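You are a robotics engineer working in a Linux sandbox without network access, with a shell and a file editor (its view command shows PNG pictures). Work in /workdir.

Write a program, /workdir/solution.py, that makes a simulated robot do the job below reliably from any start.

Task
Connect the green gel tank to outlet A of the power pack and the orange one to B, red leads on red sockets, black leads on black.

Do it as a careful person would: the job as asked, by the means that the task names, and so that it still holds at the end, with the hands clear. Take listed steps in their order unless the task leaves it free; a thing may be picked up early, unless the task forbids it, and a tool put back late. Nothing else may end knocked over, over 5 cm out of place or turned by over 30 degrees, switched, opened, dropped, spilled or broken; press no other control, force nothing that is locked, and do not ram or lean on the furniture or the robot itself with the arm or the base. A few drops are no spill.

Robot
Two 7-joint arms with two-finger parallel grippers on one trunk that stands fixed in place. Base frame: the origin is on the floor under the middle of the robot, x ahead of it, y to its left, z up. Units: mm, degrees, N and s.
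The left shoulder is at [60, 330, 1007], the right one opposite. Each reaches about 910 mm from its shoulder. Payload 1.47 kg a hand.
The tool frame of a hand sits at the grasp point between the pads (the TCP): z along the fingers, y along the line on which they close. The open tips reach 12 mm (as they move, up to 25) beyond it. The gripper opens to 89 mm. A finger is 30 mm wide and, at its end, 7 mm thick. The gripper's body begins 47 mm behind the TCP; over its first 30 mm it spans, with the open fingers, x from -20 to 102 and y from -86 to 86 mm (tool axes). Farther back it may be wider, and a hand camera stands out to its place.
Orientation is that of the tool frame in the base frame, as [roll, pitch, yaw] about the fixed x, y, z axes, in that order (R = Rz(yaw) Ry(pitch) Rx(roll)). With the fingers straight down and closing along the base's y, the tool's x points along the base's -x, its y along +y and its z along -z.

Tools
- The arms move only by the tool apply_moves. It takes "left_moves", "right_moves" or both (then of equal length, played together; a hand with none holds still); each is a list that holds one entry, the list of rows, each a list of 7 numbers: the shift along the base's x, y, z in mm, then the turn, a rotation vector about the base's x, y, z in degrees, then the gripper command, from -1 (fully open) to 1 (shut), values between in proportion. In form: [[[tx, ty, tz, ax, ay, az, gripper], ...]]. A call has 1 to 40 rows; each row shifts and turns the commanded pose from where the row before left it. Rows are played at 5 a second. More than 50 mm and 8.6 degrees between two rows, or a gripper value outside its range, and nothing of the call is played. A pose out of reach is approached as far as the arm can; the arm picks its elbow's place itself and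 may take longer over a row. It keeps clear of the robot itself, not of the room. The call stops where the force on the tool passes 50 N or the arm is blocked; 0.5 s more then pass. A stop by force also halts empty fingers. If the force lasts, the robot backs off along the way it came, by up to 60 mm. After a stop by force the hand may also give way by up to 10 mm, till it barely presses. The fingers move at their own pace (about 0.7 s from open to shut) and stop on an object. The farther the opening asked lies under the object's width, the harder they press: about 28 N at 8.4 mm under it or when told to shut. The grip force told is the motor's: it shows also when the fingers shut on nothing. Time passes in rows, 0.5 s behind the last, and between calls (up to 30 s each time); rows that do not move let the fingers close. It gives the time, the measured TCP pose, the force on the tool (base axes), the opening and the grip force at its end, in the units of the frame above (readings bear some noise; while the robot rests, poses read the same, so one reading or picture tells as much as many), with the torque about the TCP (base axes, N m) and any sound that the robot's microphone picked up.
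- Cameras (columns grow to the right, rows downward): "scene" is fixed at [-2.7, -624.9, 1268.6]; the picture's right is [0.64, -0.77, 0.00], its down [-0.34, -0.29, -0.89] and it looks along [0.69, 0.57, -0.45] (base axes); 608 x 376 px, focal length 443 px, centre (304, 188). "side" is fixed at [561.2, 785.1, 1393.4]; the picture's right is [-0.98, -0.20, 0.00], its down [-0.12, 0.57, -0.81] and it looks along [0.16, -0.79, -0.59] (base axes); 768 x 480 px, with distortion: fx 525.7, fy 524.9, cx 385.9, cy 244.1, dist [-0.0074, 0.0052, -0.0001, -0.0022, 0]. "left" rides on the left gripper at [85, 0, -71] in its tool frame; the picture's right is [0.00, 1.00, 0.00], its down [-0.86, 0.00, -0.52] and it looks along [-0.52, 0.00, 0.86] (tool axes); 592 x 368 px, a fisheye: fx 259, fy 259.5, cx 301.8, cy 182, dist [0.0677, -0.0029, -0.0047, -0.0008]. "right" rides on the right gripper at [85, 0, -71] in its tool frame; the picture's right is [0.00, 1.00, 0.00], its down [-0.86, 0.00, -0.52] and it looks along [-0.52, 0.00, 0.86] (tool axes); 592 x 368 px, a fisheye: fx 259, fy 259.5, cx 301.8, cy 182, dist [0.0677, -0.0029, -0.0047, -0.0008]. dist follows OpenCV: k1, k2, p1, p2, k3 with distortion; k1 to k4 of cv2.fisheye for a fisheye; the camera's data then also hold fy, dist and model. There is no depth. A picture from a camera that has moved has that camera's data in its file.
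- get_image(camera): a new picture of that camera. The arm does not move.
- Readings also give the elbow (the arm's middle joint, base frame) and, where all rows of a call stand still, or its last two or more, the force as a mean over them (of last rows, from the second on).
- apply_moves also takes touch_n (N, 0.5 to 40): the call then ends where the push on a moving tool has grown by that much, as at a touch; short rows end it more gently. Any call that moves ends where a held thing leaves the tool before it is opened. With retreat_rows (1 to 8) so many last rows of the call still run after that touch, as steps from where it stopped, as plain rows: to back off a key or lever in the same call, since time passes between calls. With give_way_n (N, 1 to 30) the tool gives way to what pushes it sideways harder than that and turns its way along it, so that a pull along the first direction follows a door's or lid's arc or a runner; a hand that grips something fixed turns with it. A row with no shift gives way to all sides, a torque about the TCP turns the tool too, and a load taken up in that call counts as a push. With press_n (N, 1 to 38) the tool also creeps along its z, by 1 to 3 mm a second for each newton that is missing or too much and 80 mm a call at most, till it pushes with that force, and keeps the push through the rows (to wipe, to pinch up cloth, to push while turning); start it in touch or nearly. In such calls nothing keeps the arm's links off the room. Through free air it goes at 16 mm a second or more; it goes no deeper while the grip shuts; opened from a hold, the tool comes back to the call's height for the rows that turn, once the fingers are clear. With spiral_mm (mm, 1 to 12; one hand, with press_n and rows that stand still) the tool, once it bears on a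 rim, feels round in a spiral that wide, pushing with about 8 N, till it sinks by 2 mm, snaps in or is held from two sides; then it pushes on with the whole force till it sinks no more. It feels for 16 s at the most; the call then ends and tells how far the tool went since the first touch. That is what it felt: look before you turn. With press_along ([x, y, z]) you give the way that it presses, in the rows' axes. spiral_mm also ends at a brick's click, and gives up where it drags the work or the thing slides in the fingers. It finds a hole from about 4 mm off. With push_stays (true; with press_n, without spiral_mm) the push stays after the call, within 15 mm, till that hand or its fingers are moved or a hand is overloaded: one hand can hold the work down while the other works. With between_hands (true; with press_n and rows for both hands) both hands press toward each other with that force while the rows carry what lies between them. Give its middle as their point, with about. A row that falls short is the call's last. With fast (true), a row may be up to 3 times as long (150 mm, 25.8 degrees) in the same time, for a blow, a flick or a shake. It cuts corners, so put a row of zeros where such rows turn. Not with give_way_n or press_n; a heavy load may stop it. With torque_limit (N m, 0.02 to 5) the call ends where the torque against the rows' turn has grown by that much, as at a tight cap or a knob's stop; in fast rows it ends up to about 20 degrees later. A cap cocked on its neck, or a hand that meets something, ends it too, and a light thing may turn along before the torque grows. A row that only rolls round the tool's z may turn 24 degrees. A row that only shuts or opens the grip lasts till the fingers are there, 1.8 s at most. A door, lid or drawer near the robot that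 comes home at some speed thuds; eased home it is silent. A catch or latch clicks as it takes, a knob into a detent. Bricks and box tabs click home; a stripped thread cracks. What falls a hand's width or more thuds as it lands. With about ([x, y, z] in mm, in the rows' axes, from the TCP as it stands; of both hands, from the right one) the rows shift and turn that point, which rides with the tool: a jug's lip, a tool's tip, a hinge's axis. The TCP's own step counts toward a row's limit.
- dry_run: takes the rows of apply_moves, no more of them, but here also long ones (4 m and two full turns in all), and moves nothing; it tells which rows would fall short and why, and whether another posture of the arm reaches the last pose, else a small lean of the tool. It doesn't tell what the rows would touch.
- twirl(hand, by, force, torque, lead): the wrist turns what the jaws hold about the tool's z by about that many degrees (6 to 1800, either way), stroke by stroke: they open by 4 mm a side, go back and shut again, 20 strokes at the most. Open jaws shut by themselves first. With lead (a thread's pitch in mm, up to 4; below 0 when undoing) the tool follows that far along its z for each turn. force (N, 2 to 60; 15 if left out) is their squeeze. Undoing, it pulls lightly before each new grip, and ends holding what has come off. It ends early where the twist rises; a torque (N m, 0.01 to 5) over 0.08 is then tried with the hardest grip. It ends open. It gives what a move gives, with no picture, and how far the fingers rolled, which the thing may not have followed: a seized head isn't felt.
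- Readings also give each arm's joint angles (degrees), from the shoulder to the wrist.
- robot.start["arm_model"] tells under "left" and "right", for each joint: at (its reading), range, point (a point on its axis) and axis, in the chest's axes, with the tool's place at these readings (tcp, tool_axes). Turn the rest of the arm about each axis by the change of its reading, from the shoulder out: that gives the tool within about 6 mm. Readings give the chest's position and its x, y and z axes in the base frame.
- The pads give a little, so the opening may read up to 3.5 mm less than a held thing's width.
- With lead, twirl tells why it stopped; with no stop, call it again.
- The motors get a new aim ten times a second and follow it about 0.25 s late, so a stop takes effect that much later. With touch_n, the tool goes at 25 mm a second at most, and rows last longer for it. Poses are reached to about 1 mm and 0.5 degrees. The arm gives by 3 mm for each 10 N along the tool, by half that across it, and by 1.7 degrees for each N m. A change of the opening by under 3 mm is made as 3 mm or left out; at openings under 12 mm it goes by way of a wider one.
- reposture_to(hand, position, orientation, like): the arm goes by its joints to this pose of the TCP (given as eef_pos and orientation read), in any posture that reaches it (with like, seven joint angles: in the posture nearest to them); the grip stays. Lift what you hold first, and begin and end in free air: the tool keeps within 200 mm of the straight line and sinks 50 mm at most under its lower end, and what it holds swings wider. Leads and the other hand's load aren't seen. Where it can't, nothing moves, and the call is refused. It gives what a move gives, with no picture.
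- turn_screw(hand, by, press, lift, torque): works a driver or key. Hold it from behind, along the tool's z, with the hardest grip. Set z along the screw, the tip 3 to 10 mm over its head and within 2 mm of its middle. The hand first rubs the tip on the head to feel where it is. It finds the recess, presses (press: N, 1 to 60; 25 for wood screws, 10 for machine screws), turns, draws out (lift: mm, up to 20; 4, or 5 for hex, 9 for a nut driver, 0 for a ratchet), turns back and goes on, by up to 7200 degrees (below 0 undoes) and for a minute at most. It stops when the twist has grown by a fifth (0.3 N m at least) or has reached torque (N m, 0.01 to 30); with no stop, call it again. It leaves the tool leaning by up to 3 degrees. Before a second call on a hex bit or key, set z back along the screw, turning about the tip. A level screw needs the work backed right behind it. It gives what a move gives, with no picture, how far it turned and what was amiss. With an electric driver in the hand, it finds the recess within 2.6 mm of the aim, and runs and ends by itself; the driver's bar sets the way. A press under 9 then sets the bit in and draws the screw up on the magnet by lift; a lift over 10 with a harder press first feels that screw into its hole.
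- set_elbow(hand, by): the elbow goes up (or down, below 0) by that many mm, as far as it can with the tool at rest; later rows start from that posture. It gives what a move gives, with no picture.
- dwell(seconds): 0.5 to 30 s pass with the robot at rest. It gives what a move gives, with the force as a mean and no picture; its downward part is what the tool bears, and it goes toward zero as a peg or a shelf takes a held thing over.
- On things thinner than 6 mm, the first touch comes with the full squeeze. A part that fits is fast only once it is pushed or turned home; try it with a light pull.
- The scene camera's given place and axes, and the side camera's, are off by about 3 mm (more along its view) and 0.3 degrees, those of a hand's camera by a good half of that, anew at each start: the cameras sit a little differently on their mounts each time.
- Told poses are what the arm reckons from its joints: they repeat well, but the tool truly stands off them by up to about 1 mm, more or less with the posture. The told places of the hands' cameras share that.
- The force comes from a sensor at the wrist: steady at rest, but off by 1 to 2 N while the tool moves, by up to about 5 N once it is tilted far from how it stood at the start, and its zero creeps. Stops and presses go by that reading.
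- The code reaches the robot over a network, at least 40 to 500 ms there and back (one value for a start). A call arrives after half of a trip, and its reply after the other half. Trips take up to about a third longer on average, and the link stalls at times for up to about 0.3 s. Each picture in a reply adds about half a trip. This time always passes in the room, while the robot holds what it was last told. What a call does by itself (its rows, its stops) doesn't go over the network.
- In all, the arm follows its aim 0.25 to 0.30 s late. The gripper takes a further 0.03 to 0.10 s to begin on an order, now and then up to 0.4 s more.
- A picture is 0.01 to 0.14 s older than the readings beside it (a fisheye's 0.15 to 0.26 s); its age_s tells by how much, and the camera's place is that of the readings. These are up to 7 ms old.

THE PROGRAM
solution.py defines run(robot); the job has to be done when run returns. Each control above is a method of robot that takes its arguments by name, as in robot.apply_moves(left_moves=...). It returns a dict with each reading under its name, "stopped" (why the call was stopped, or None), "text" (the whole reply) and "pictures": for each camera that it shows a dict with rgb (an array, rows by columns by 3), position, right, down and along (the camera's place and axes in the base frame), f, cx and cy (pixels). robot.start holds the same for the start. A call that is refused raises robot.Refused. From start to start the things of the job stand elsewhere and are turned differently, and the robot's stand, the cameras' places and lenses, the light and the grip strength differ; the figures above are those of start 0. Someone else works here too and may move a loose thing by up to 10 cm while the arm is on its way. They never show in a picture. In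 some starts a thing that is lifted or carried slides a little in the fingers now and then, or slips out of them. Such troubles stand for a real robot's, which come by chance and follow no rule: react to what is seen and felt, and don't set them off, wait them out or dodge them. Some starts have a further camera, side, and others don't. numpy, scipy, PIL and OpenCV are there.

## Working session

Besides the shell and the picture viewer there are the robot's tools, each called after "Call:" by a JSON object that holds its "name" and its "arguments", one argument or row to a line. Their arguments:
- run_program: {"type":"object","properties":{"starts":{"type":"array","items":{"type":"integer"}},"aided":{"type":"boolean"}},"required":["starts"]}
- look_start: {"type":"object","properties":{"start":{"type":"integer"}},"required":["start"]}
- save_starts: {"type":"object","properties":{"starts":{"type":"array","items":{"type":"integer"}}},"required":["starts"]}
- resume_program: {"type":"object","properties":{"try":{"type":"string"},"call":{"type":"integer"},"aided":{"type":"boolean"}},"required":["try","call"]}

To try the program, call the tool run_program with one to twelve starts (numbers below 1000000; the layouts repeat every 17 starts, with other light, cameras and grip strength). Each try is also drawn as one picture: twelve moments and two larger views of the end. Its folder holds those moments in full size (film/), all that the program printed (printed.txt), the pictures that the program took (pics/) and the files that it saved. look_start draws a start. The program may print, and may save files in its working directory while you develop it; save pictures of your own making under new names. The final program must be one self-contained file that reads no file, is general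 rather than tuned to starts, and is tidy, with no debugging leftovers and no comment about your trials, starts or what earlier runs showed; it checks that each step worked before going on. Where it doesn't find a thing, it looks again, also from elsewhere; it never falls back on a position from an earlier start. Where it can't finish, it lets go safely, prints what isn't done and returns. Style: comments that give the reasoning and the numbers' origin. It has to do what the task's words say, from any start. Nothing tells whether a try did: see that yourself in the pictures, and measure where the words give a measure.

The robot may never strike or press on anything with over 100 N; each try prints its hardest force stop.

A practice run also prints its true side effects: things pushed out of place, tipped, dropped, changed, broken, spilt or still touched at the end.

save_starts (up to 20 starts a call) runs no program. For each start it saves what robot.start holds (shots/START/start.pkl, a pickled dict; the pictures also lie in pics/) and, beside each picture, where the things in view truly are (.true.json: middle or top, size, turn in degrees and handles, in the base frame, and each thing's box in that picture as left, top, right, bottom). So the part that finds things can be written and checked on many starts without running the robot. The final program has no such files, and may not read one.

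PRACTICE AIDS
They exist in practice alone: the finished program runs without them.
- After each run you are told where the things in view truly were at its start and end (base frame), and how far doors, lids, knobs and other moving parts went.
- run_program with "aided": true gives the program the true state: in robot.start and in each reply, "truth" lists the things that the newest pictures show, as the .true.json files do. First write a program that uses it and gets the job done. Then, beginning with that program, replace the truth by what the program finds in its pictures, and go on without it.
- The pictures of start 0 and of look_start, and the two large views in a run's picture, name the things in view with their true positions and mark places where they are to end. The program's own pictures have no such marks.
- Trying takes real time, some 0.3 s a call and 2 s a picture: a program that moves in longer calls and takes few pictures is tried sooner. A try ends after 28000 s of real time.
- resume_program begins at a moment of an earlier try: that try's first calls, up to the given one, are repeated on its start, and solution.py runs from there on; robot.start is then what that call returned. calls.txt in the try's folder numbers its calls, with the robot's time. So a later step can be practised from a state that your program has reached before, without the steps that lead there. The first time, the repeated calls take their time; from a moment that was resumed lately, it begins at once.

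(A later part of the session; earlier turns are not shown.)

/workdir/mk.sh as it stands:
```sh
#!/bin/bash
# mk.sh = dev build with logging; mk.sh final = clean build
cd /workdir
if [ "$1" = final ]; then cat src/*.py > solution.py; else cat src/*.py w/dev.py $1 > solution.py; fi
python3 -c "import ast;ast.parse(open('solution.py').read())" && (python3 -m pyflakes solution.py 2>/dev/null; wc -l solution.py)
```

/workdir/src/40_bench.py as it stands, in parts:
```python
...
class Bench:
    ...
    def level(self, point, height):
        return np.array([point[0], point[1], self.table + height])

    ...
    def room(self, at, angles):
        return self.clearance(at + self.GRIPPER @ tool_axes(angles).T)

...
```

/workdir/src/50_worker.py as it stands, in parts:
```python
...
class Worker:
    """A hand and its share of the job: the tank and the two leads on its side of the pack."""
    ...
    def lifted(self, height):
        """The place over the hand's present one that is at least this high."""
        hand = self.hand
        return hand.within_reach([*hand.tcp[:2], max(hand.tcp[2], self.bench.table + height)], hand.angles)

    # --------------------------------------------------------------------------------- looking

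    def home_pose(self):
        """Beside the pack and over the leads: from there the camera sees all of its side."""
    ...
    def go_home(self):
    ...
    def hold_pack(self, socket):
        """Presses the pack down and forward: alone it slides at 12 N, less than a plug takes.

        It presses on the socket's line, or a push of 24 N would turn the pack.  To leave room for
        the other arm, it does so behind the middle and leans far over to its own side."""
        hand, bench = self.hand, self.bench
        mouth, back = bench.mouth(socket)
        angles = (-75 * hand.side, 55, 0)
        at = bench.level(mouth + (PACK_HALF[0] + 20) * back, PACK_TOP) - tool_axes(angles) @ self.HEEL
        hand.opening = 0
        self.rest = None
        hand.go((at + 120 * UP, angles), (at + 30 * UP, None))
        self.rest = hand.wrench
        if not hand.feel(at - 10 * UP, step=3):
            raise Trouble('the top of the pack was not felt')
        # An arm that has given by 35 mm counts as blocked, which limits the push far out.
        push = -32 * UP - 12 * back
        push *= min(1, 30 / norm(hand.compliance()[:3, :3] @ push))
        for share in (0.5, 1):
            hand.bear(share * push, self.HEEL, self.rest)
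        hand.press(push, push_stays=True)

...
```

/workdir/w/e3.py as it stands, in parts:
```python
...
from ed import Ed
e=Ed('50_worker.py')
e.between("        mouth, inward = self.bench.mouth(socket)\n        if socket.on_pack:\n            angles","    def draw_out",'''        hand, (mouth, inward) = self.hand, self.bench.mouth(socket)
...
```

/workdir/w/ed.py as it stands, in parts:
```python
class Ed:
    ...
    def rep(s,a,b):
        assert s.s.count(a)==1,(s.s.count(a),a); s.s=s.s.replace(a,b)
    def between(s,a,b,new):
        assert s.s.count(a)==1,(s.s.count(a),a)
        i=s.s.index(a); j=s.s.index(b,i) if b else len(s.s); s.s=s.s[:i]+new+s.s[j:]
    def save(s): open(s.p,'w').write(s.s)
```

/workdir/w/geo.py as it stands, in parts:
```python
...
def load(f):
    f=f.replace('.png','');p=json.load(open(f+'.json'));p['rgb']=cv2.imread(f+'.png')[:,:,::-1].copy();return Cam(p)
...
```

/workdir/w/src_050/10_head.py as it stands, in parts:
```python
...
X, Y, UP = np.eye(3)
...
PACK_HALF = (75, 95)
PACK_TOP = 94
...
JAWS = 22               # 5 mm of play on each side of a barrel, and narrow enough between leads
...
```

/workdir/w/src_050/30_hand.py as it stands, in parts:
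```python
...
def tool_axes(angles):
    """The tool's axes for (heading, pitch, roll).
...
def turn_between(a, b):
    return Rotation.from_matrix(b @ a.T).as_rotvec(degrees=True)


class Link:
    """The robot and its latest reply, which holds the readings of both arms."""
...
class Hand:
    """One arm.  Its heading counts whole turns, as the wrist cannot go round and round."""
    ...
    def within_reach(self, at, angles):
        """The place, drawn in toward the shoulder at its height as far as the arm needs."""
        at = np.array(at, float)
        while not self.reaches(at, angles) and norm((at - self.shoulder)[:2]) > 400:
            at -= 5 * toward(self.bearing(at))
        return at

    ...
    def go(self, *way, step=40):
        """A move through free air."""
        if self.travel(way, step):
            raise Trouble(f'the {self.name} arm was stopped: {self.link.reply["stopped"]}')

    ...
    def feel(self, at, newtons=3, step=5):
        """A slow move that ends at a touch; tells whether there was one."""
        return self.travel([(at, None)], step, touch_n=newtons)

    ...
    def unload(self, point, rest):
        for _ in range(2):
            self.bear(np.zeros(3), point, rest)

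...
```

```bash
cd /workdir && tail -32 runs/059_start187016/log.txt | cut -c1-200
```

```text
m560 l t1096 19 [742.3 -35.6 902. ] F [ 0.4 -0.1 0.1] w 0.0 J [ 2 65 35 49 20 58 -85]   
m561 l t1101 21 [ 555.1 343.2 1030.7] F [ 0.5 -0.4 0.2] w 0.0 J [-29 -12 26 125  9 47 -8]   
m562 l t1106 20 [739.8 -33.3 898.3] F [ 0.4 -0.9 -0.2] w 0.0 J [ -4 66 41 56 27 53 -94]   
m563 l t1111 22 [ 555.6 343.8 1031.6] F [ 0.7 -0.3 0.3] w 0.0 J [-30 -12 27 125  9 47 -9]   
> hold_pack left (orange red True) call 563
 m564 l t1115 18 [737.2 -34.5 889.2] F [ 0.6 -0.4 0.1] w 0.0 J [-10 60 47 76 19 28 -81]   
 m565 l t1118 14 [738.5 -35.2 860.1] F [ 0.2 -0.4 1. ] w 0.0 J [ -9 63 48 76 19 26 -83]  TOUCH 
 m566 l t1120 3 [737.9 -35. 860.3] F [ 5.5 -1.7 12.8] w 0.0 J [ -9 63 48 76 19 27 -83]   
 m567 l t1121 3 [737.9 -35. 860.4] F [ 8.6 -0.6 27.3] w 0.0 J [ -9 63 47 75 18 27 -83]   
 m568 l t1124 10 [737.9 -35. 860.4] F [ 8.7 -0.5 27.2] w 0.0 J [ -9 63 48 75 18 27 -83] push_stays   
> push_home right [656.1 -39.6 776.1] [ 1. -0.1 0. ] call 568
 m569 r t1125 3 [619. -34.4 797.7] F [-7.1 -1.3 2.5] w 10.9 O [ 8.9 -0.5 27.1] [737.9 -35. 860.4] J [ 22  45  8  80  -4  59 -143] lean3  
 m570 r t1126 3 [619.2 -34.4 797.8] F [-6.8 -1.5 1.2] w 10.9 O [ 9.3 -0.8 27. ] [737.9 -35. 860.4] J [ 21  45  8  79  -4  59 -143] lean3  
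 m571 r t1127 3 [621.3 -35. 797.3] F [-4.4 1.9 -1.4] w 10.9 O [ 9.1 -0.6 26.9] [737.9 -35. 860.4] J [ 22  45  8  80  -5  58 -143] lean3  
 m572 r t1129 3 [623.9 -35. 797.5] F [-11.7  0.  0.6] w 10.9 O [ 9.8 -0.8 26.6] [737.8 -35. 860.4] J [ 21  46  8  78  -4  59 -143] lean3  
 m573 r t1130 3 [624.4 -35.1 797.5] F [-14.8 -0.2  2.5] w 10.9 O [ 9.4 -0.9 26.9] [737.8 -35. 860.4] J [ 21  46  8  78  -4  59 -143] lean3  
 m574 r t1131 3 [624.5 -35.3 797.7] F [-16.5 -0.2  3.1] w 10.9 O [10.2 -1. 26.6] [737.8 -35. 860.4] J [ 21  46  8  78  -4  59 -143] lean3  
 m575 r t1132 3 [624.6 -35.4 797.4] F [-18.1  2.  0.6] w 10.9 O [10. -1.1 26.5] [737.8 -35. 860.4] J [ 21  46  8  78  -5  59 -143] lean3  
 m576 r t1134 3 [625.3 -35.5 797.6] F [-20.9  2.  -0.6] w 10.9 O [ 9.8 -0.8 26.6] [737.8 -35. 860.4] J [ 21  46  8  78  -5  60 -143] lean3  
 m577 r t1135 3 [629.2 -35.8 797.3] F [-22.  2.2  0.6] w 10.9 O [10. -0.8 26.5] [737.8 -35. 860.4] J [ 21  47  8  77  -5  59 -143] lean3  snap
 m578 r t1136 4 [629.2 -36. 797.4] F [ 2.5 1.2 -0.3] w 10.9 O [ 8.7 -0.4 27.3] [737.8 -35.1 860.4] J [ 21  46  8  77  -5  59 -143] lean3  
 m579 r t1138 3 [629.3 -35.9 797.5] F [ 2.2 -0.3 0.2] w 10.9 O [ 8.6 -0.3 27.3] [737.8 -35.1 860.4] J [ 21  47  8  76  -5  60 -143] lean3  
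< push_home True
m580 r t1139 1 [628.9 -35.9 797.8] F [ 0.4 -1.  0.9] w 22.1 O [ 8.8 -0.4 27.1] [737.8 -35.1 860.4] J [ 21  47  8  77  -5  60 -143] lean3  
> release_pack left call 580
 m581 l t1141 7 [738.1 -35.6 860.8] F [ 0.7 -0.3 0.3] w 0.0 J [ -9 63 48 76 19 26 -83]   
 m582 l t1142 3 [738.1 -35.8 861.4] F [ 0.6 -0.2 0.1] w 0.0 J [ -9 63 47 76 19 26 -82]   
 m583 l t1143 20 [739.9 -35.8 913.6] F [ 0.9 -0.6 3.1] w 22.1 J [-10 58 48 76 19 29 -80]  stopped in row 3 (left hand): the arm was blocked (arm near the other arm); the commanded pose is now the meas
 m585 l t1146 12 [ 554.5 343.9 1023. ] F [ 0.9 -0.3 0.3] w 22.1 J [-100  34 121 148  63 -40 -72]   
 m587 l t1152 7 [ 556.2 343.6 1030.6] F [ 0.8 0.3 -0.1] w 22.1 J [ 52 -18 -50 124 -19 48 12]   
 = unwind left [ 555.2 343.6 1030.2] (0 20 0) -> None
real 151.75
```

View /workdir/runs/059_start187016/film.png

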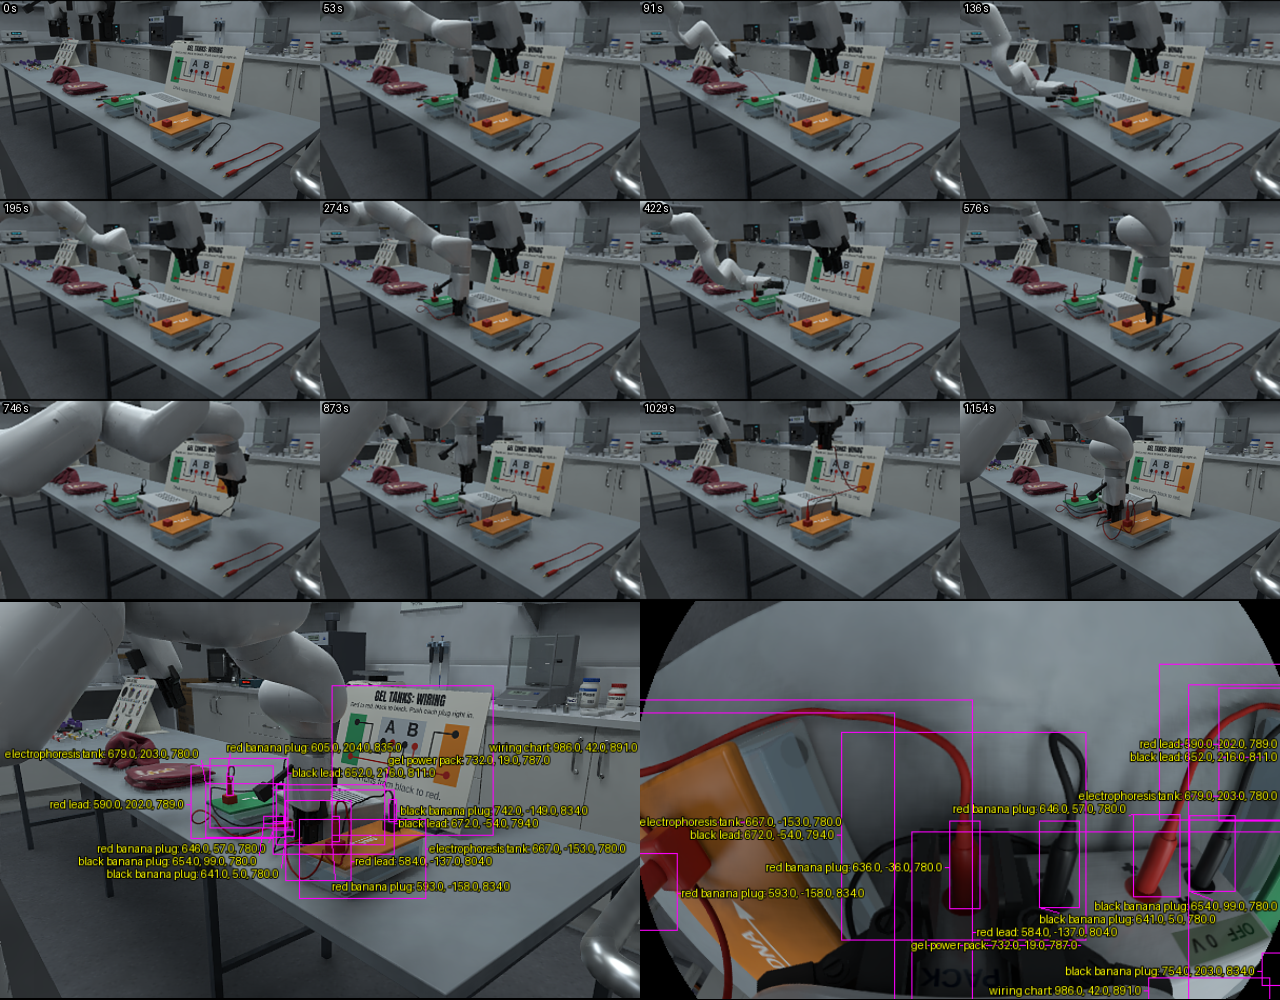

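```bash
cd /workdir && python3 - <<'EOF'
import json,glob
for k in range(17):
    T={}
    for f in glob.glob(f'shots/{k}/pics/*.true.json'):
        d=json.load(open(f)); d=d if isinstance(d,list) else d.get('things',d)
        for t in d:
            if 'pack' in t['name'] or 'chart' in t['name']: T[t['name']]=([round(x) for x in t['centre']],round(t['yaw']))
    print(k,T)
EOF
cat > w/extra.py <<'EOF'

def _run(robot):
    link=Link(robot); L,R=Hand(link,'left'),Hand(link,'right')
    for h in (L,R):
        x,_,z=h.tcp; h.go(([x,320*h.side,z+20],None)); h.go(([540,320*h.side,1037],(0,20,0)))
    def rows(h,way,step):
        out=[];at,ax=h.tcp,h.axes
        for p,A in way:
            out.append([*map(float,np.r_[p-at,turn_between(ax,A)]),1.0]);at,ax=p,A
        return out
    lean=lambda an,l: tool_axes(an)@Rotation.from_rotvec(l*Y,degrees=True).as_matrix()
    mouth=np.array([650.,-40,782]);tip=np.array([-35.5,0,19])
    A=lean((180,0,0),3);p=mouth+16*X-A@tip
    rw=[(np.array([580.,-200,1000]),tool_axes((90,0,0))),(p+150*UP,tool_axes((170,0,0))),(p,A)]
    an=(-75,55,0);B=tool_axes(an);q=np.array([745,-40,834.])-B@Worker.HEEL
    lw=[(L.tcp,L.axes)]*3+[(q+np.array([0,150,120]),B),(q+150*Y,B),(q,B)]+[(q+10*k*UP,B) for k in range(1,12)]
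    rw+=[rw[-1]]*(len(lw)-3)
    r=robot.dry_run(left_moves=[rows(L,lw,0)],right_moves=[rows(R,rw,0)])
    print({k:v for k,v in r.items() if k!='pictures'})
EOF
./mk.sh w/extra.py
```

```text
0 {'gel power pack': ([719, -16, 787], -87)}
1 {'gel power pack': ([725, -131, 787], -91)}
2 {}
3 {'gel power pack': ([721, 40, 787], -90)}
4 {'gel power pack': ([731, -18, 787], -89)}
5 {}
6 {'gel power pack': ([731, -25, 787], -87)}
7 {'gel power pack': ([728, 71, 787], -91)}
8 {}
9 {'gel power pack': ([730, -32, 787], -93)}
10 {'gel power pack': ([713, -30, 787], -95)}
11 {}
12 {'gel power pack': ([724, -19, 787], -84)}
13 {'gel power pack': ([728, -21, 787], -91)}
14 {'gel power pack': ([725, -13, 787], -91)}
15 {'gel power pack': ([720, -26, 787], -89)}
16 {'gel power pack': ([711, 21, 787], -97)}
1689 solution.py
```

Call:
{"name": "run_program", "arguments": {
  "starts": [16],
  "aided": true
}}

```text
start 16: the program ran to its end; ended at 16 s after 5 calls; force stops 0; side effects: none; picture: runs/060_start16/film.png
truly, at the start (base frame, mm): red lead middle [749.0, 405.0, 742.0]; red banana plug middle [625.0, 311.0, 746.0], turned -63.0 degrees; red banana plug middle [604.0, 352.0, 746.0], turned -63.0 degrees; black lead middle [804.0, 400.0, 744.0]; black banana plug middle [651.0, 463.0, 746.0], turned -120.0 degrees; black banana plug middle [699.0, 498.0, 746.0], turned -114.0 degrees; black lead middle [779.0, -225.0, 742.0]; black banana plug middle [627.0, -253.0, 746.0], turned -71.0 degrees; black banana plug middle [642.0, -296.0, 746.0], turned -71.0 degrees; red lead middle [743.0, -402.0, 742.0]; red banana plug middle [592.0, -365.0, 746.0], turned -95.0 degrees; red banana plug middle [588.0, -410.0, 746.0], turned -95.0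 degrees; electrophoresis tank middle [664.0, -156.0, 781.0], turned -179.0 degrees; gel power pack middle [711.0, 21.0, 787.0], turned -97.0 degrees
truly, at the end (base frame, mm): red lead middle [749.0, 405.0, 742.0]; red banana plug middle [625.0, 311.0, 746.0], turned -63.0 degrees; red banana plug middle [604.0, 352.0, 746.0], turned -63.0 degrees; black lead middle [804.0, 400.0, 744.0]; black banana plug middle [651.0, 463.0, 746.0], turned -120.0 degrees; black banana plug middle [699.0, 498.0, 746.0], turned -114.0 degrees; black lead middle [779.0, -225.0, 742.0]; black banana plug middle [627.0, -253.0, 746.0], turned -71.0 degrees; black banana plug middle [642.0, -296.0, 746.0], turned -71.0 degrees; red lead middle [743.0, -402.0, 742.0]; red banana plug middle [592.0, -365.0, 746.0], turned -95.0 degrees; red banana plug middle [588.0, -410.0, 746.0], turned -95.0 degrees; electrophoresis tank middle [679.0, 203.0, 780.0], turned 180.0 degrees; electrophoresis tank middle [664.0, -156.0, 781.0], turned -179.0 degrees; gel power pack middle [711.0, 21.0, 787.0], turned -97.0 degrees
{'stopped': None, 'text': 'every row is in reach', 'every row is in reach': ''}
```

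```bash
cd /workdir && cat > w/extra.py <<'EOF'

def _run(robot):
    link=Link(robot); L,R=Hand(link,'left'),Hand(link,'right')
    for h in (L,R):
        x,_,z=h.tcp; h.go(([x,320*h.side,z+20],None)); h.go(([540,320*h.side,1037],(0,20,0)))
    def rows(h,way,step):
        out=[];at,ax=h.tcp,h.axes
        for p,A in way:
            out.append([*map(float,np.r_[p-at,turn_between(ax,A)]),1.0]);at,ax=p,A
        return out
    lean=lambda an,l: tool_axes(an)@Rotation.from_rotvec(l*Y,degrees=True).as_matrix()
    mouth=np.array([650.,-40,782]);tip=np.array([-35.5,0,19])
    A=lean((180,0,0),3);p=mouth+16*X-A@tip
    rw=[(np.array([580.,-200,1000]),tool_axes((90,0,0))),(p+150*UP,tool_axes((170,0,0))),(p,A)]
    an=(-75,55,0);B=tool_axes(an);q=np.array([745,-40,834.])-B@Worker.HEEL
    lw=[(L.tcp,L.axes)]*3+[(q+np.array([0,150,120]),B),(q+150*Y,B),(q,B)]+[(q-5*k*X,B) for k in range(1,22)]
    rw+=[rw[-1]]*(len(lw)-3)
    r=robot.dry_run(left_moves=[rows(L,lw,0)],right_moves=[rows(R,rw,0)])
    print(r['text'])
EOF
./mk.sh w/extra.py
```

```text
1689 solution.py
```

Call:
{"name": "run_program", "arguments": {
  "starts": [16],
  "aided": true
}}

```text
start 16: the program ran to its end; ended at 16 s after 5 calls; force stops 0; side effects: none; picture: runs/061_start16/film.png
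truly, at the start (base frame, mm): red lead middle [749.0, 405.0, 742.0]; red banana plug middle [625.0, 311.0, 746.0], turned -63.0 degrees; red banana plug middle [604.0, 352.0, 746.0], turned -63.0 degrees; black lead middle [804.0, 400.0, 744.0]; black banana plug middle [651.0, 463.0, 746.0], turned -120.0 degrees; black banana plug middle [699.0, 498.0, 746.0], turned -114.0 degrees; black lead middle [779.0, -225.0, 742.0]; black banana plug middle [627.0, -253.0, 746.0], turned -71.0 degrees; black banana plug middle [642.0, -296.0, 746.0], turned -71.0 degrees; red lead middle [743.0, -402.0, 742.0]; red banana plug middle [592.0, -365.0, 746.0], turned -95.0 degrees; red banana plug middle [588.0, -410.0, 746.0], turned -95.0 degrees; electrophoresis tank middle [664.0, -156.0, 781.0], turned -179.0 degrees; gel power pack middle [711.0, 21.0, 787.0], turned -97.0 degrees
truly, at the end (base frame, mm): red lead middle [749.0, 405.0, 742.0]; red banana plug middle [625.0, 311.0, 746.0], turned -63.0 degrees; red banana plug middle [604.0, 352.0, 746.0], turned -63.0 degrees; black lead middle [804.0, 400.0, 744.0]; black banana plug middle [651.0, 463.0, 746.0], turned -120.0 degrees; black banana plug middle [699.0, 498.0, 746.0], turned -114.0 degrees; black lead middle [779.0, -225.0, 742.0]; black banana plug middle [627.0, -253.0, 746.0], turned -71.0 degrees; black banana plug middle [642.0, -296.0, 746.0], turned -71.0 degrees; red lead middle [743.0, -402.0, 742.0]; red banana plug middle [592.0, -365.0, 746.0], turned -95.0 degrees; red banana plug middle [588.0, -410.0, 746.0], turned -95.0 degrees; electrophoresis tank middle [679.0, 203.0, 780.0], turned 180.0 degrees; electrophoresis tank middle [664.0, -156.0, 781.0], turned -179.0 degrees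; gel power pack middle [711.0, 21.0, 787.0], turned -97.0 degrees
left hand would fall short: row 17, 18, 19, 20, 21, 22, 23, 24, 25, 26, 27 (row 17: the arm would meet the other arm; short by 6.0 mm and 0.0 degrees; another posture of the arm reaches the last pose)
```

```bash
cd /workdir && cat > w/extra.py <<'EOF'

def _run(robot):
    import re
    link=Link(robot); L,R=Hand(link,'left'),Hand(link,'right')
    for h in (L,R):
        x,_,z=h.tcp; h.go(([x,320*h.side,z+20],None)); h.go(([540,320*h.side,1037],(0,20,0)))
    def rows(h,way):
        out=[];at,ax=h.tcp,h.axes
        for p,A in way:
            out.append([*map(float,np.r_[p-at,turn_between(ax,A)]),1.0]);at,ax=p,A
        return out
    lean=lambda an,l: tool_axes(an)@Rotation.from_rotvec(l*Y,degrees=True).as_matrix()
    tip=np.array([-35.5,0,19])
    out=open('map.txt','w')
    for y in (-200,-90,-45,60):
      mouth=np.array([650.,y,782])
      for an in ((-55,40,0),(-55,55,0),(-65,50,0),(-75,55,0),(-90,50,0)):
        line=f'y{y:5d} {str(an):14s}'
        for aside in (0,30,55):
          line+=f' | a{aside}'
          for ln,up in ((0,0),(8,0),(0,30),(0,120)):
            A=lean((180,0,0),ln);p=mouth+(16 if up<100 else 4)*X-A@tip
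            rw=[(np.array([580.,y-150,1000]),tool_axes((90,0,0))),(p+150*UP,tool_axes((170,0,0))),(p,A)]
            B=tool_axes(an);q=np.array([745,y+aside,834.+up])-B@Worker.HEEL
            lw=[(L.tcp,L.axes)]*3+[(q+np.array([0,170,100]),B),(q+100*Y,B),(q+50*Y,B),(q,B)]+[(q-5*k*X,B) for k in range(1,21)]
            rw+=[rw[-1]]*(len(lw)-3)
            t=robot.dry_run(left_moves=[rows(L,lw)],right_moves=[rows(R,rw)])['text']
            m=re.search(r'left hand would fall short: row (\d+).*?\(row \d+: ([^;]*); short by ([\d.]+)',t)
            if not m: line+='  >99'
            else:
                k=int(m.group(1)); c='' if 'other arm' in m.group(2) else 'R'
                line+=f' {c}{5*(k-7)-float(m.group(3)):.0f}'.rjust(5) if k>=7 else f' {c}row{k}'
            if 'right hand' in t: line+='*'
        print(line,file=out,flush=True)
EOF
./mk.sh w/extra.py
```

```text
1704 solution.py
```

Call:
{"name": "run_program", "arguments": {
  "starts": [16],
  "aided": true
}}

```text
start 16: the program ran to its end; ended at 71 s after 244 calls; force stops 0; side effects: none; picture: runs/062_start16/film.png
truly, at the start (base frame, mm): red lead middle [749.0, 405.0, 742.0]; red banana plug middle [625.0, 311.0, 746.0], turned -63.0 degrees; red banana plug middle [604.0, 352.0, 746.0], turned -63.0 degrees; black lead middle [804.0, 400.0, 744.0]; black banana plug middle [651.0, 463.0, 746.0], turned -120.0 degrees; black banana plug middle [699.0, 498.0, 746.0], turned -114.0 degrees; black lead middle [779.0, -225.0, 742.0]; black banana plug middle [627.0, -253.0, 746.0], turned -71.0 degrees; black banana plug middle [642.0, -296.0, 746.0], turned -71.0 degrees; red lead middle [743.0, -402.0, 742.0]; red banana plug middle [592.0, -365.0, 746.0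], turned -95.0 degrees; red banana plug middle [588.0, -410.0, 746.0], turned -95.0 degrees; electrophoresis tank middle [664.0, -156.0, 781.0], turned -179.0 degrees; gel power pack middle [711.0, 21.0, 787.0], turned -97.0 degrees
truly, at the end (base frame, mm): red lead middle [749.0, 405.0, 742.0]; red banana plug middle [625.0, 311.0, 746.0], turned -63.0 degrees; red banana plug middle [604.0, 352.0, 746.0], turned -63.0 degrees; black lead middle [804.0, 400.0, 744.0]; black banana plug middle [651.0, 463.0, 746.0], turned -120.0 degrees; black banana plug middle [699.0, 498.0, 746.0], turned -114.0 degrees; black lead middle [779.0, -225.0, 742.0]; black banana plug middle [627.0, -253.0, 746.0], turned -71.0 degrees; black banana plug middle [642.0, -296.0, 746.0], turned -71.0 degrees; red lead middle [743.0, -402.0, 742.0]; red banana plug middle [592.0, -365.0, 746.0], turned -95.0 degrees; red banana plug middle [588.0, -410.0, 746.0], turned -95.0 degrees; electrophoresis tank middle [679.0, 203.0, 780.0], turned 180.0 degrees; electrophoresis tank middle [664.0, -156.0, 781.0], turned -179.0 degrees; gel power pack middle [711.0, 21.0, 787.0], turned -97.0 degrees
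```

```bash
cd /workdir && cat runs/062_start16/map.txt
```

```text
y -200 (-55, 40, 0)   | a0   21   -3    6 R-23 | a30   71   42   72   23 | a55   89   60   90   69
y -200 (-55, 55, 0)   | a0   50   21   51    6 | a30   74   46   73   24 | a55  >99  >99  >99   96
y -200 (-65, 50, 0)   | a0   56   27   57   13 | a30   72   44   72   43 | a55  >99  >99  >99   95
y -200 (-75, 55, 0)   | a0   61   31   61   26 | a30   89   63   85   69 | a55  >99  >99  >99   96
y -200 (-90, 50, 0)   | a0 Rrow6 Rrow6 Rrow6 Rrow4 | a30 Rrow6 Rrow6 Rrow6 Rrow4 | a55 R-46 R-46 R-45 Rrow4
y  -90 (-55, 40, 0)   | a0   20    1    6   13 | a30   71   41   72   23 | a55   89   61   90   90
y  -90 (-55, 55, 0)   | a0   50   21   51    5 | a30   74   47   74   25 | a55  >99  >99  >99  >99
y  -90 (-65, 50, 0)   | a0   57   27   57   14 | a30   71   43   72   42 | a55  >99  >99  >99   95
y  -90 (-75, 55, 0)   | a0   59   31   59   26 | a30   91   66   83   69 | a55  >99  >99  >99   94
y  -90 (-90, 50, 0)   | a0   62   31   62 R-22 | a30   75   48   74   71 | a55  >99  >99  >99  >99
y  -45 (-55, 40, 0)   | a0   21    0    6   14 | a30   71   42   72   23 | a55   89   61   89   91
y  -45 (-55, 55, 0)   | a0   51   21   51    6 | a30   75   48   75   25 | a55  >99  >99  >99  >99
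y  -45 (-65, 50, 0)   | a0   56   26   56   13 | a30   72   43   72   42 | a55  >99  >99  >99   95
y  -45 (-75, 55, 0)   | a0   59   31   59   25 | a30   91   69   84   70 | a55  >99  >99  >99   95
y  -45 (-90, 50, 0)   | a0   62   32   62   50 | a30   74   47   74   71 | a55  >99  >99  >99  >99
y   60 (-55, 40, 0)   | a0   21    1    6   13 | a30   71   41   71   22 | a55   90   61   90   91
y   60 (-55, 55, 0)   | a0   50   21   50    6 | a30   74   47   74   24 | a55  >99  >99  >99   96
y   60 (-65, 50, 0)   | a0   56   26   56   13 | a30   72   44   71   44 | a55  >99  >99  >99   93
y   60 (-75, 55, 0)   | a0   60   30   60   25 | a30   89  >99   86   69 | a55  >99  >99  >99   96
y   60 (-90, 50, 0)   | a0   61   33   61 Rrow4 | a30   75   48   74 Rrow4 | a55  >99  >99  >99 Rrow4
```

```bash
cd /workdir && cat > w/e1.py <<'EOF'
import sys;sys.path.insert(0,'w')
from ed import Ed
e=Ed('50_worker.py')
e.between('''        It presses on the socket's line''','''        self.rest = hand.wrench
        if not hand.feel(at - 10 * UP''','''        It presses on the socket's line, or a push of 24 N would turn the pack.  Behind the middle
        and leaning far over to its own side, it leaves the other arm 30 mm of room."""
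        hand, bench = self.hand, self.bench
        angles, (mouth, back) = (-70 * hand.side, 55, 0), bench.mouth(socket)
        heel = bench.level(mouth + (PACK_HALF[0] + 20) * back, PACK_TOP)
        at = hand.within_reach(heel - tool_axes(angles) @ self.HEEL, angles)
        hand.opening, self.rest = 0, None
        hand.go((at + 110 * UP + 80 * self.outward, angles), (at + 30 * UP, None))
''')
e.rep('''        hand = self.hand
        if self.rest is not None:
            hand.unload(self.HEEL, self.rest)
        hand.opening = JAWS
        self.go_home()
''','''        """Leaves aslant: straight above, the other arm's wrist is in the way."""
        hand = self.hand
        if self.rest is not None:
            hand.unload(self.HEEL, self.rest)
            with suppress(Trouble):
                hand.go((hand.tcp + 20 * UP, None), (hand.tcp + 90 * UP + 80 * self.outward, None))
        hand.opening = JAWS
        self.go_home()
''')
e.save()
EOF
python3 w/e1.py; grep -n "def hold_pack" -A36 src/50_worker.py; ./mk.sh
```

```text
578:    def hold_pack(self, socket):
579-        """Presses the pack down and forward: alone it slides at 12 N, less than a plug takes.
580-
581-        It presses on the socket's line, or a push of 24 N would turn the pack.  Behind the middle
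582-        and leaning far over to its own side, it leaves the other arm 30 mm of room."""
583-        hand, bench = self.hand, self.bench
584-        angles, (mouth, back) = (-70 * hand.side, 55, 0), bench.mouth(socket)
585-        heel = bench.level(mouth + (PACK_HALF[0] + 20) * back, PACK_TOP)
586-        at = hand.within_reach(heel - tool_axes(angles) @ self.HEEL, angles)
587-        hand.opening, self.rest = 0, None
588-        hand.go((at + 110 * UP + 80 * self.outward, angles), (at + 30 * UP, None))
589-        self.rest = hand.wrench
590-        if not hand.feel(at - 10 * UP, step=3):
591-            raise Trouble('the top of the pack was not felt')
592-        # An arm that has given by 35 mm counts as blocked, which limits the push far out.
593-        push = -32 * UP - 12 * back
594-        push *= min(1, 30 / norm(hand.compliance()[:3, :3] @ push))
595-        for share in (0.5, 1):
596-            hand.bear(share * push, self.HEEL, self.rest)
597-        hand.press(push, push_stays=True)
598-
599-    def release_pack(self):
600-        """Leaves aslant: straight above, the other arm's wrist is in the way."""
601-        hand = self.hand
602-        if self.rest is not None:
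603-            hand.unload(self.HEEL, self.rest)
604-            with suppress(Trouble):
605-                hand.go((hand.tcp + 20 * UP, None), (hand.tcp + 90 * UP + 80 * self.outward, None))
606-        hand.opening = JAWS
607-        self.go_home()
608-
609-    def depth(self, hole, inward):
610-        return (self.hand.tcp + self.hand.axes @ self.hand.tip - hole) @ inward
611-
612-    def enter(self, view, hole, inward):
613-        """Brings the pin 4 mm into its socket; gives the hole."""
614-        hand = self.hand
1672 solution.py
```

Call:
{"name": "run_program", "arguments": {
  "starts": [204001,204002,204005,204007,204008,204011,204016,204004],
  "aided": true
}}

```text
start 204001: the program ran to its end; ended at 1031 s after 494 calls; force stops 0; side effects: none; picture: runs/063_start204001/film.png
truly, at the start (base frame, mm): red lead middle [764.0, 190.0, 742.0]; red banana plug middle [613.0, 156.0, 746.0], turned -86.0 degrees; red banana plug middle [610.0, 201.0, 746.0], turned -86.0 degrees; black lead middle [811.0, 375.0, 742.0]; black banana plug middle [667.0, 317.0, 746.0], turned -76.0 degrees; black banana plug middle [657.0, 361.0, 746.0], turned -76.0 degrees; black lead middle [754.0, -416.0, 743.0]; black banana plug middle [600.0, -409.0, 746.0], turned -88.0 degrees; black banana plug middle [605.0, -451.0, 746.0], turned -78.0 degrees; red lead middle [814.0, -428.0, 745.0]; red banana plug middle [683.0, -505.0, 746.0], turned -55.0 degrees; red banana plug middle [706.0, -541.0, 746.0], turned -48.0 degrees; electrophoresis tank middle [676.0, -319.0, 780.0], turned -179.0 degrees; gel power pack middle [725.0, -131.0, 787.0], turned -91.0 degrees
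truly, at the end (base frame, mm): red lead middle [595.0, 34.0, 818.0]; red banana plug middle [604.0, 67.0, 834.0], turned -126.0 degrees; red banana plug middle [638.0, -105.0, 780.0], turned 90.0 degrees; black lead middle [652.0, 40.0, 816.0]; black banana plug middle [638.0, -63.0, 780.0], turned 90.0 degrees; black banana plug middle [753.0, 52.0, 835.0], turned -144.0 degrees; black lead middle [689.0, -282.0, 808.0]; black banana plug middle [751.0, -317.0, 835.0], turned -60.0 degrees; black banana plug middle [638.0, -157.0, 780.0], turned 89.0 degrees; red lead middle [618.0, -295.0, 818.0]; red banana plug middle [601.0, -320.0, 834.0], turned 167.0 degrees; red banana plug middle [636.0, -199.0, 780.0], turned -91.0 degrees; electrophoresis tank middle [676.0, -319.0, 780.0], turned -179.0 degrees; electrophoresis tank middle [678.0, 60.0, 780.0], turned 174.0 degrees; gel power pack middle [726.0, -131.0, 787.0], turned -90.0 degrees
truly, parts that move: tip box lid turns from 0 (shut) to 110 (open) degrees: -0 at the start, -0 to -0 on the way, -0 at the end; tip box lid turns from 0 (shut) to 110 (open) degrees: -0 at the start, -0 to -0 on the way, -0 at the end; tip box lid turns from 0 (shut) to 110 (open) degrees: -0 at the start, -0 to -0 on the way, -0 at the end
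All eight plugs are in.

start 204002: the program ran to its end; ended at 1140 s after 498 calls; force stops 0; side effects: none; picture: runs/063_start204002/film.png
truly, at the start (base frame, mm): red lead middle [787.0, 304.0, 743.0]; red banana plug middle [637.0, 260.0, 746.0], turned -83.0 degrees; red banana plug middle [636.0, 300.0, 746.0], turned -87.0 degrees; black lead middle [728.0, 312.0, 744.0]; black banana plug middle [575.0, 343.0, 746.0], turned -112.0 degrees; black banana plug middle [593.0, 387.0, 746.0], turned -110.0 degrees; black lead middle [777.0, -348.0, 742.0]; black banana plug middle [640.0, -276.0, 746.0], turned -109.0 degrees; black banana plug middle [625.0, -318.0, 746.0], turned -109.0 degrees; red lead middle [710.0, -502.0, 727.0]; red banana plug middle [588.0, -416.0, 746.0], turned -121.0 degrees; red banana plug middle [565.0, -455.0, 746.0], turned -121.0 degrees; electrophoresis tank middle [666.0, -187.0, 780.0], turned -179.0 degrees; electrophoresis tank middle [671.0, 157.0, 780.0], turned -179.0 degrees; gel power pack middle [727.0, -13.0, 787.0], turned -88.0 degrees
truly, at the end (base frame, mm): red lead middle [606.0, 140.0, 820.0]; red banana plug middle [596.0, 155.0, 834.0], turned -151.0 degrees; red banana plug middle [638.0, 9.0, 780.0], turned 93.0 degrees; black lead middle [636.0, 139.0, 836.0]; black banana plug middle [745.0, 159.0, 835.0], turned -33.0 degrees; black banana plug middle [636.0, 51.0, 780.0], turned 92.0 degrees; black lead middle [654.0, -164.0, 812.0]; black banana plug middle [741.0, -185.0, 834.0], turned -53.0 degrees; black banana plug middle [640.0, -43.0, 780.0], turned -87.0 degrees; red lead middle [580.0, -202.0, 787.0]; red banana plug middle [642.0, -85.0, 780.0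], turned 92.0 degrees; red banana plug middle [591.0, -189.0, 834.0], turned 31.0 degrees; electrophoresis tank middle [666.0, -187.0, 780.0], turned -179.0 degrees; electrophoresis tank middle [671.0, 157.0, 780.0], turned -179.0 degrees; gel power pack middle [727.0, -13.0, 787.0], turned -88.0 degrees
truly, parts that move: tip box lid turns from 0 (shut) to 110 (open) degrees: -0 at the start, -0 to -0 on the way, -0 at the end; tip box lid turns from 0 (shut) to 110 (open) degrees: -0 at the start, -0 to -0 on the way, -0 at the end; tip box lid turns from 0 (shut) to 110 (open) degrees: -0 at the start, -0 to -0 on the way, -0 at the end
black socket of the green tank: the plug sits badly in the fingers
black socket of outlet A: the plug sits badly in the fingers
All eight plugs are in.

start 204005: the program ran to its end; ended at 1094 s after 439 calls; force stops 0; side effects: none; picture: runs/063_start204005/film.png
truly, at the start (base frame, mm): red lead middle [709.0, 306.0, 742.0]; red banana plug middle [567.0, 258.0, 746.0], turned -70.0 degrees; red banana plug middle [552.0, 300.0, 746.0], turned -70.0 degrees; black lead middle [793.0, 403.0, 742.0]; black banana plug middle [651.0, 341.0, 746.0], turned -75.0 degrees; black banana plug middle [639.0, 385.0, 746.0], turned -75.0 degrees; black lead middle [815.0, -323.0, 742.0]; black banana plug middle [661.0, -329.0, 746.0], turned -79.0 degrees; black banana plug middle [669.0, -373.0, 746.0], turned -79.0 degrees; red lead middle [727.0, -418.0, 742.0]; red banana plug middle [572.0, -412.0, 746.0], turned -84.0 degrees; red banana plug middle [577.0, -457.0, 746.0], turned -84.0 degrees; electrophoresis tank middle [665.0, -205.0, 780.0], turned 180.0 degrees; gel power pack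 middle [725.0, -16.0, 787.0], turned -94.0 degrees; electrophoresis tank middle [667.0, 163.0, 780.0], turned 179.0 degrees
truly, at the end (base frame, mm): red lead middle [595.0, 142.0, 812.0]; red banana plug middle [592.0, 164.0, 834.0], turned -128.0 degrees; red banana plug middle [638.0, 16.0, 780.0], turned 87.0 degrees; black lead middle [637.0, 167.0, 815.0]; black banana plug middle [641.0, 57.0, 780.0], turned 87.0 degrees; black banana plug middle [742.0, 162.0, 834.0], turned -124.0 degrees; black lead middle [652.0, -168.0, 808.0]; black banana plug middle [740.0, -205.0, 834.0], turned -41.0 degrees; black banana plug middle [635.0, -36.0, 780.0], turned -93.0 degrees; red lead middle [541.0, -173.0, 778.0]; red banana plug middle [632.0, -78.0, 780.0], turned 88.0 degrees; red banana plug middle [590.0, -205.0, 835.0], turned -40.0 degrees; electrophoresis tank middle [665.0, -205.0, 780.0], turned 180.0 degrees; electrophoresis tank middle [667.0, 163.0, 780.0], turned 179.0 degrees; gel power pack middle [725.0, -16.0, 787.0], turned -93.0 degrees
truly, parts that move: tip box lid turns from 0 (shut) to 110 (open) degrees: -0 at the start, -0 to -0 on the way, -0 at the end
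All eight plugs are in.

start 204007: the program ran to its end; ended at 962 s after 445 calls; force stops 0; side effects: none; picture: runs/063_start204007/film.png
truly, at the start (base frame, mm): red lead middle [716.0, 362.0, 742.0]; red banana plug middle [561.0, 368.0, 746.0], turned -100.0 degrees; red banana plug middle [569.0, 412.0, 746.0], turned -100.0 degrees; black lead middle [752.0, 507.0, 742.0]; black banana plug middle [600.0, 475.0, 746.0], turned -86.0 degrees; black banana plug middle [598.0, 520.0, 746.0], turned -86.0 degrees; black lead middle [714.0, -197.0, 742.0]; black banana plug middle [560.0, -198.0, 746.0], turned -81.0 degrees; black banana plug middle [566.0, -242.0, 746.0], turned -81.0 degrees; red lead middle [794.0, -348.0, 742.0]; red banana plug middle [641.0, -325.0, 746.0], turned -91.0 degrees; red banana plug middle [640.0, -370.0, 746.0], turned -91.0 degrees; electrophoresis tank middle [646.0, 256.0, 780.0], turned 179.0 degrees; gel power pack middle [728.0, 71.0, 787.0], turned -91.0 degrees; electrophoresis tank middle [662.0, -108.0, 780.0], turned -177.0 degrees
truly, at the end (base frame, mm): red lead middle [579.0, 230.0, 819.0]; red banana plug middle [572.0, 257.0, 835.0], turned -141.0 degrees; red banana plug middle [641.0, 99.0, 780.0], turned 89.0 degrees; black lead middle [621.0, 249.0, 822.0]; black banana plug middle [642.0, 141.0, 780.0], turned 89.0 degrees; black banana plug middle [721.0, 255.0, 834.0], turned -130.0 degrees; black lead middle [640.0, -83.0, 810.0]; black banana plug middle [736.0, -104.0, 834.0], turned -56.0 degrees; black banana plug middle [639.0, 47.0, 780.0], turned -91.0 degrees; red lead middle [581.0, -116.0, 791.0]; red banana plug middle [638.0, 5.0, 780.0], turned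 88.0 degrees; red banana plug middle [587.0, -112.0, 836.0], turned -33.0 degrees; electrophoresis tank middle [646.0, 256.0, 780.0], turned 179.0 degrees; electrophoresis tank middle [662.0, -108.0, 780.0], turned -177.0 degrees; gel power pack middle [728.0, 71.0, 787.0], turned -91.0 degrees
truly, parts that move: tip box lid turns from 0 (shut) to 110 (open) degrees: -0 at the start, -0 to -0 on the way, -0 at the end
All eight plugs are in.

start 204008: the program ran to its end; ended at 1315 s after 654 calls; force stops 0; side effects: none; picture: runs/063_start204008/film.png
truly, at the start (base frame, mm): red lead middle [719.0, 261.0, 742.0]; red banana plug middle [565.0, 272.0, 746.0], turned -102.0 degrees; red banana plug middle [575.0, 316.0, 746.0], turned -102.0 degrees; black lead middle [754.0, 325.0, 742.0]; black banana plug middle [606.0, 367.0, 746.0], turned -114.0 degrees; black banana plug middle [624.0, 408.0, 746.0], turned -114.0 degrees; black lead middle [766.0, -288.0, 743.0]; black banana plug middle [613.0, -307.0, 746.0], turned -74.0 degrees; black banana plug middle [625.0, -351.0, 746.0], turned -74.0 degrees; red lead middle [719.0, -368.0, 742.0]; red banana plug middle [569.0, -405.0, 746.0], turned -68.0 degrees; red banana plug middle [586.0, -447.0, 746.0], turned -68.0 degrees; electrophoresis tank middle [659.0, -206.0, 781.0], turned 175.0 degrees; electrophoresis tank middle [643.0, 170.0, 781.0], turned -175.0 degrees; gel power pack middle [725.0, -20.0, 787.0], turned -90.0 degrees
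truly, at the end (base frame, mm): red lead middle [570.0, 97.0, 796.0]; red banana plug middle [569.0, 163.0, 835.0], turned -140.0 degrees; red banana plug middle [636.0, 6.0, 780.0], turned 90.0 degrees; black lead middle [620.0, 162.0, 814.0]; black banana plug middle [637.0, 48.0, 780.0], turned 90.0 degrees; black banana plug middle [719.0, 175.0, 834.0], turned -144.0 degrees; black lead middle [674.0, -175.0, 805.0]; black banana plug middle [734.0, -212.0, 834.0], turned -55.0 degrees; black banana plug middle [637.0, -46.0, 780.0], turned 90.0 degrees; red lead middle [531.0, -171.0, 782.0]; red banana plug middle [637.0, -88.0, 780.0], turned 90.0 degrees; red banana plug middle [584.0, -199.0, 834.0], turned -35.0 degrees; electrophoresis tank middle [659.0, -206.0, 780.0], turned 175.0 degrees; electrophoresis tank middle [644.0, 169.0, 780.0], turned -176.0 degrees; gel power pack middle [725.0, -20.0, 787.0], turned -90.0 degrees
truly, parts that move: tip box lid turns from 0 (shut) to 110 (open) degrees: -0 at the start, -0 to -0 on the way, -0 at the end
black socket of outlet B: the lead caught on the way to the pack
All eight plugs are in.

start 204011: the program ran to its end; ended at 976 s after 474 calls; force stops 0; side effects: none; picture: runs/063_start204011/film.png
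truly, at the start (base frame, mm): red lead middle [805.0, 341.0, 743.0]; red banana plug middle [667.0, 271.0, 746.0], turned -69.0 degrees; red banana plug middle [652.0, 314.0, 746.0], turned -74.0 degrees; black lead middle [798.0, 404.0, 742.0]; black banana plug middle [645.0, 376.0, 746.0], turned -82.0 degrees; black banana plug middle [645.0, 421.0, 746.0], turned -89.0 degrees; black lead middle [812.0, -270.0, 742.0]; black banana plug middle [667.0, -323.0, 746.0], turned -62.0 degrees; black banana plug middle [688.0, -362.0, 746.0], turned -62.0 degrees; red lead middle [755.0, -431.0, 742.0]; red banana plug middle [606.0, -388.0, 746.0], turned -98.0 degrees; red banana plug middle [600.0, -432.0, 746.0], turned -98.0 degrees; folded red t-shirt middle [698.0, 669.0, 771.0], turned -89.0 degrees; folded red t-shirt middle [690.0, 673.0, 750.0], turned -91.0 degrees
truly, at the end (base frame, mm): red lead middle [590.0, 141.0, 810.0]; red banana plug middle [607.0, 165.0, 835.0], turned -123.0 degrees; red banana plug middle [632.0, 8.0, 780.0], turned 87.0 degrees; black lead middle [652.0, 162.0, 812.0]; black banana plug middle [634.0, 50.0, 780.0], turned 87.0 degrees; black banana plug middle [757.0, 153.0, 834.0], turned -140.0 degrees; black lead middle [649.0, -163.0, 806.0]; black banana plug middle [729.0, -215.0, 834.0], turned -36.0 degrees; black banana plug middle [628.0, -44.0, 780.0], turned 86.0 degrees; red lead middle [507.0, -174.0, 793.0]; red banana plug middle [625.0, -86.0, 780.0], turned -95.0 degrees; red banana plug middle [580.0, -198.0, 834.0], turned -34.0 degrees; electrophoresis tank middle [655.0, -206.0, 780.0], turned 174.0 degrees; electrophoresis tank middle [682.0, 159.0, 780.0], turned 175.0 degrees; gel power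 pack middle [718.0, -23.0, 787.0], turned -93.0 degrees
truly, parts that move: tip box lid turns from 0 (shut) to 110 (open) degrees: -0 at the start, -0 to -0 on the way, -0 at the end; tip box lid turns from 0 (shut) to 110 (open) degrees: -0 at the start, -0 to -0 on the way, -0 at the end; tip box lid turns from 0 (shut) to 110 (open) degrees: -0 at the start, -0 to -0 on the way, -0 at the end
All eight plugs are in.

start 204016: the program ran to its end; ended at 1110 s after 485 calls; force stops 0; side effects: none; picture: runs/063_start204016/film.png
truly, at the start (base frame, mm): red lead middle [749.0, 405.0, 742.0]; red banana plug middle [625.0, 312.0, 746.0], turned -63.0 degrees; red banana plug middle [604.0, 353.0, 746.0], turned -63.0 degrees; black lead middle [804.0, 400.0, 744.0]; black banana plug middle [651.0, 463.0, 746.0], turned -120.0 degrees; black banana plug middle [699.0, 498.0, 746.0], turned -114.0 degrees; black lead middle [779.0, -225.0, 742.0]; black banana plug middle [627.0, -253.0, 746.0], turned -71.0 degrees; black banana plug middle [642.0, -296.0, 746.0], turned -71.0 degrees; red lead middle [743.0, -401.0, 742.0]; red banana plug middle [593.0, -365.0, 746.0], turned -95.0 degrees; red banana plug middle [589.0, -410.0, 746.0], turned -95.0 degrees; electrophoresis tank middle [679.0, 203.0, 780.0], turned 180.0 degrees; gel power pack middle [711.0, 21.0, 787.0], turned -97.0 degrees
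truly, at the end (base frame, mm): red lead middle [585.0, 185.0, 808.0]; red banana plug middle [604.0, 204.0, 835.0], turned -140.0 degrees; red banana plug middle [626.0, 57.0, 780.0], turned 84.0 degrees; black lead middle [650.0, 212.0, 812.0]; black banana plug middle [632.0, 99.0, 780.0], turned 84.0 degrees; black banana plug middle [754.0, 203.0, 834.0], turned -121.0 degrees; black lead middle [663.0, -49.0, 814.0]; black banana plug middle [740.0, -152.0, 835.0], turned -56.0 degrees; black banana plug middle [620.0, 6.0, 780.0], turned 83.0 degrees; red lead middle [580.0, -163.0, 786.0]; red banana plug middle [590.0, -158.0, 834.0], turned -37.0 degrees; red banana plug middle [615.0, -36.0, 780.0], turned 82.0 degrees; electrophoresis tank middle [665.0, -155.0, 780.0], turned -178.0 degrees; electrophoresis tank middle [679.0, 203.0, 780.0], turned 180.0 degrees; gel power pack middle [711.0, 21.0, 787.0], turned -97.0 degrees
truly, parts that move: tip box lid turns from 0 (shut) to 110 (open) degrees: -0 at the start, -0 to -0 on the way, -0 at the end; tip box lid turns from 0 (shut) to 110 (open) degrees: -0 at the start, -0 to -0 on the way, -0 at the end; tip box lid turns from 0 (shut) to 110 (open) degrees: -0 at the start, -0 to -0 on the way, -0 at the end
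All eight plugs are in.

start 204004: the program ran to its end; ended at 956 s after 445 calls; force stops 0; side effects: none; picture: runs/063_start204004/film.png
truly, at the start (base frame, mm): red lead middle [704.0, 297.0, 742.0]; red banana plug middle [551.0, 274.0, 746.0], turned -90.0 degrees; red banana plug middle [551.0, 319.0, 746.0], turned -90.0 degrees; black lead middle [791.0, 406.0, 742.0]; black banana plug middle [645.0, 355.0, 746.0], turned -79.0 degrees; black banana plug middle [637.0, 399.0, 746.0], turned -79.0 degrees; black lead middle [814.0, -291.0, 742.0]; black banana plug middle [663.0, -325.0, 746.0], turned -69.0 degrees; black banana plug middle [679.0, -367.0, 746.0], turned -69.0 degrees; red lead middle [726.0, -394.0, 742.0]; red banana plug middle [570.0, -388.0, 746.0], turned -60.0 degrees; red banana plug middle [592.0, -427.0, 746.0], turned -60.0 degrees; electrophoresis tank middle [662.0, -198.0, 780.0], turned -175.0 degrees; gel power pack middle [731.0, -18.0, 787.0], turned -89.0 degrees
truly, at the end (base frame, mm): red lead middle [585.0, 140.0, 818.0]; red banana plug middle [582.0, 168.0, 835.0], turned -137.0 degrees; red banana plug middle [642.0, 6.0, 780.0], turned 92.0 degrees; black lead middle [633.0, 156.0, 824.0]; black banana plug middle [641.0, 48.0, 780.0], turned 91.0 degrees; black banana plug middle [732.0, 164.0, 836.0], turned -152.0 degrees; black lead middle [665.0, -156.0, 807.0]; black banana plug middle [737.0, -192.0, 834.0], turned -28.0 degrees; black banana plug middle [643.0, -46.0, 780.0], turned 91.0 degrees; red lead middle [582.0, -209.0, 786.0]; red banana plug middle [644.0, -88.0, 780.0], turned 91.0 degrees; red banana plug middle [587.0, -205.0, 834.0], turned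 -33.0 degrees; electrophoresis tank middle [662.0, -198.0, 780.0], turned -175.0 degrees; electrophoresis tank middle [657.0, 166.0, 780.0], turned 178.0 degrees; gel power pack middle [731.0, -18.0, 787.0], turned -89.0 degrees
truly, parts that move: tip box lid turns from 0 (shut) to 110 (open) degrees: -0 at the start, -0 to -0 on the way, -0 at the end
All eight plugs are in.
```

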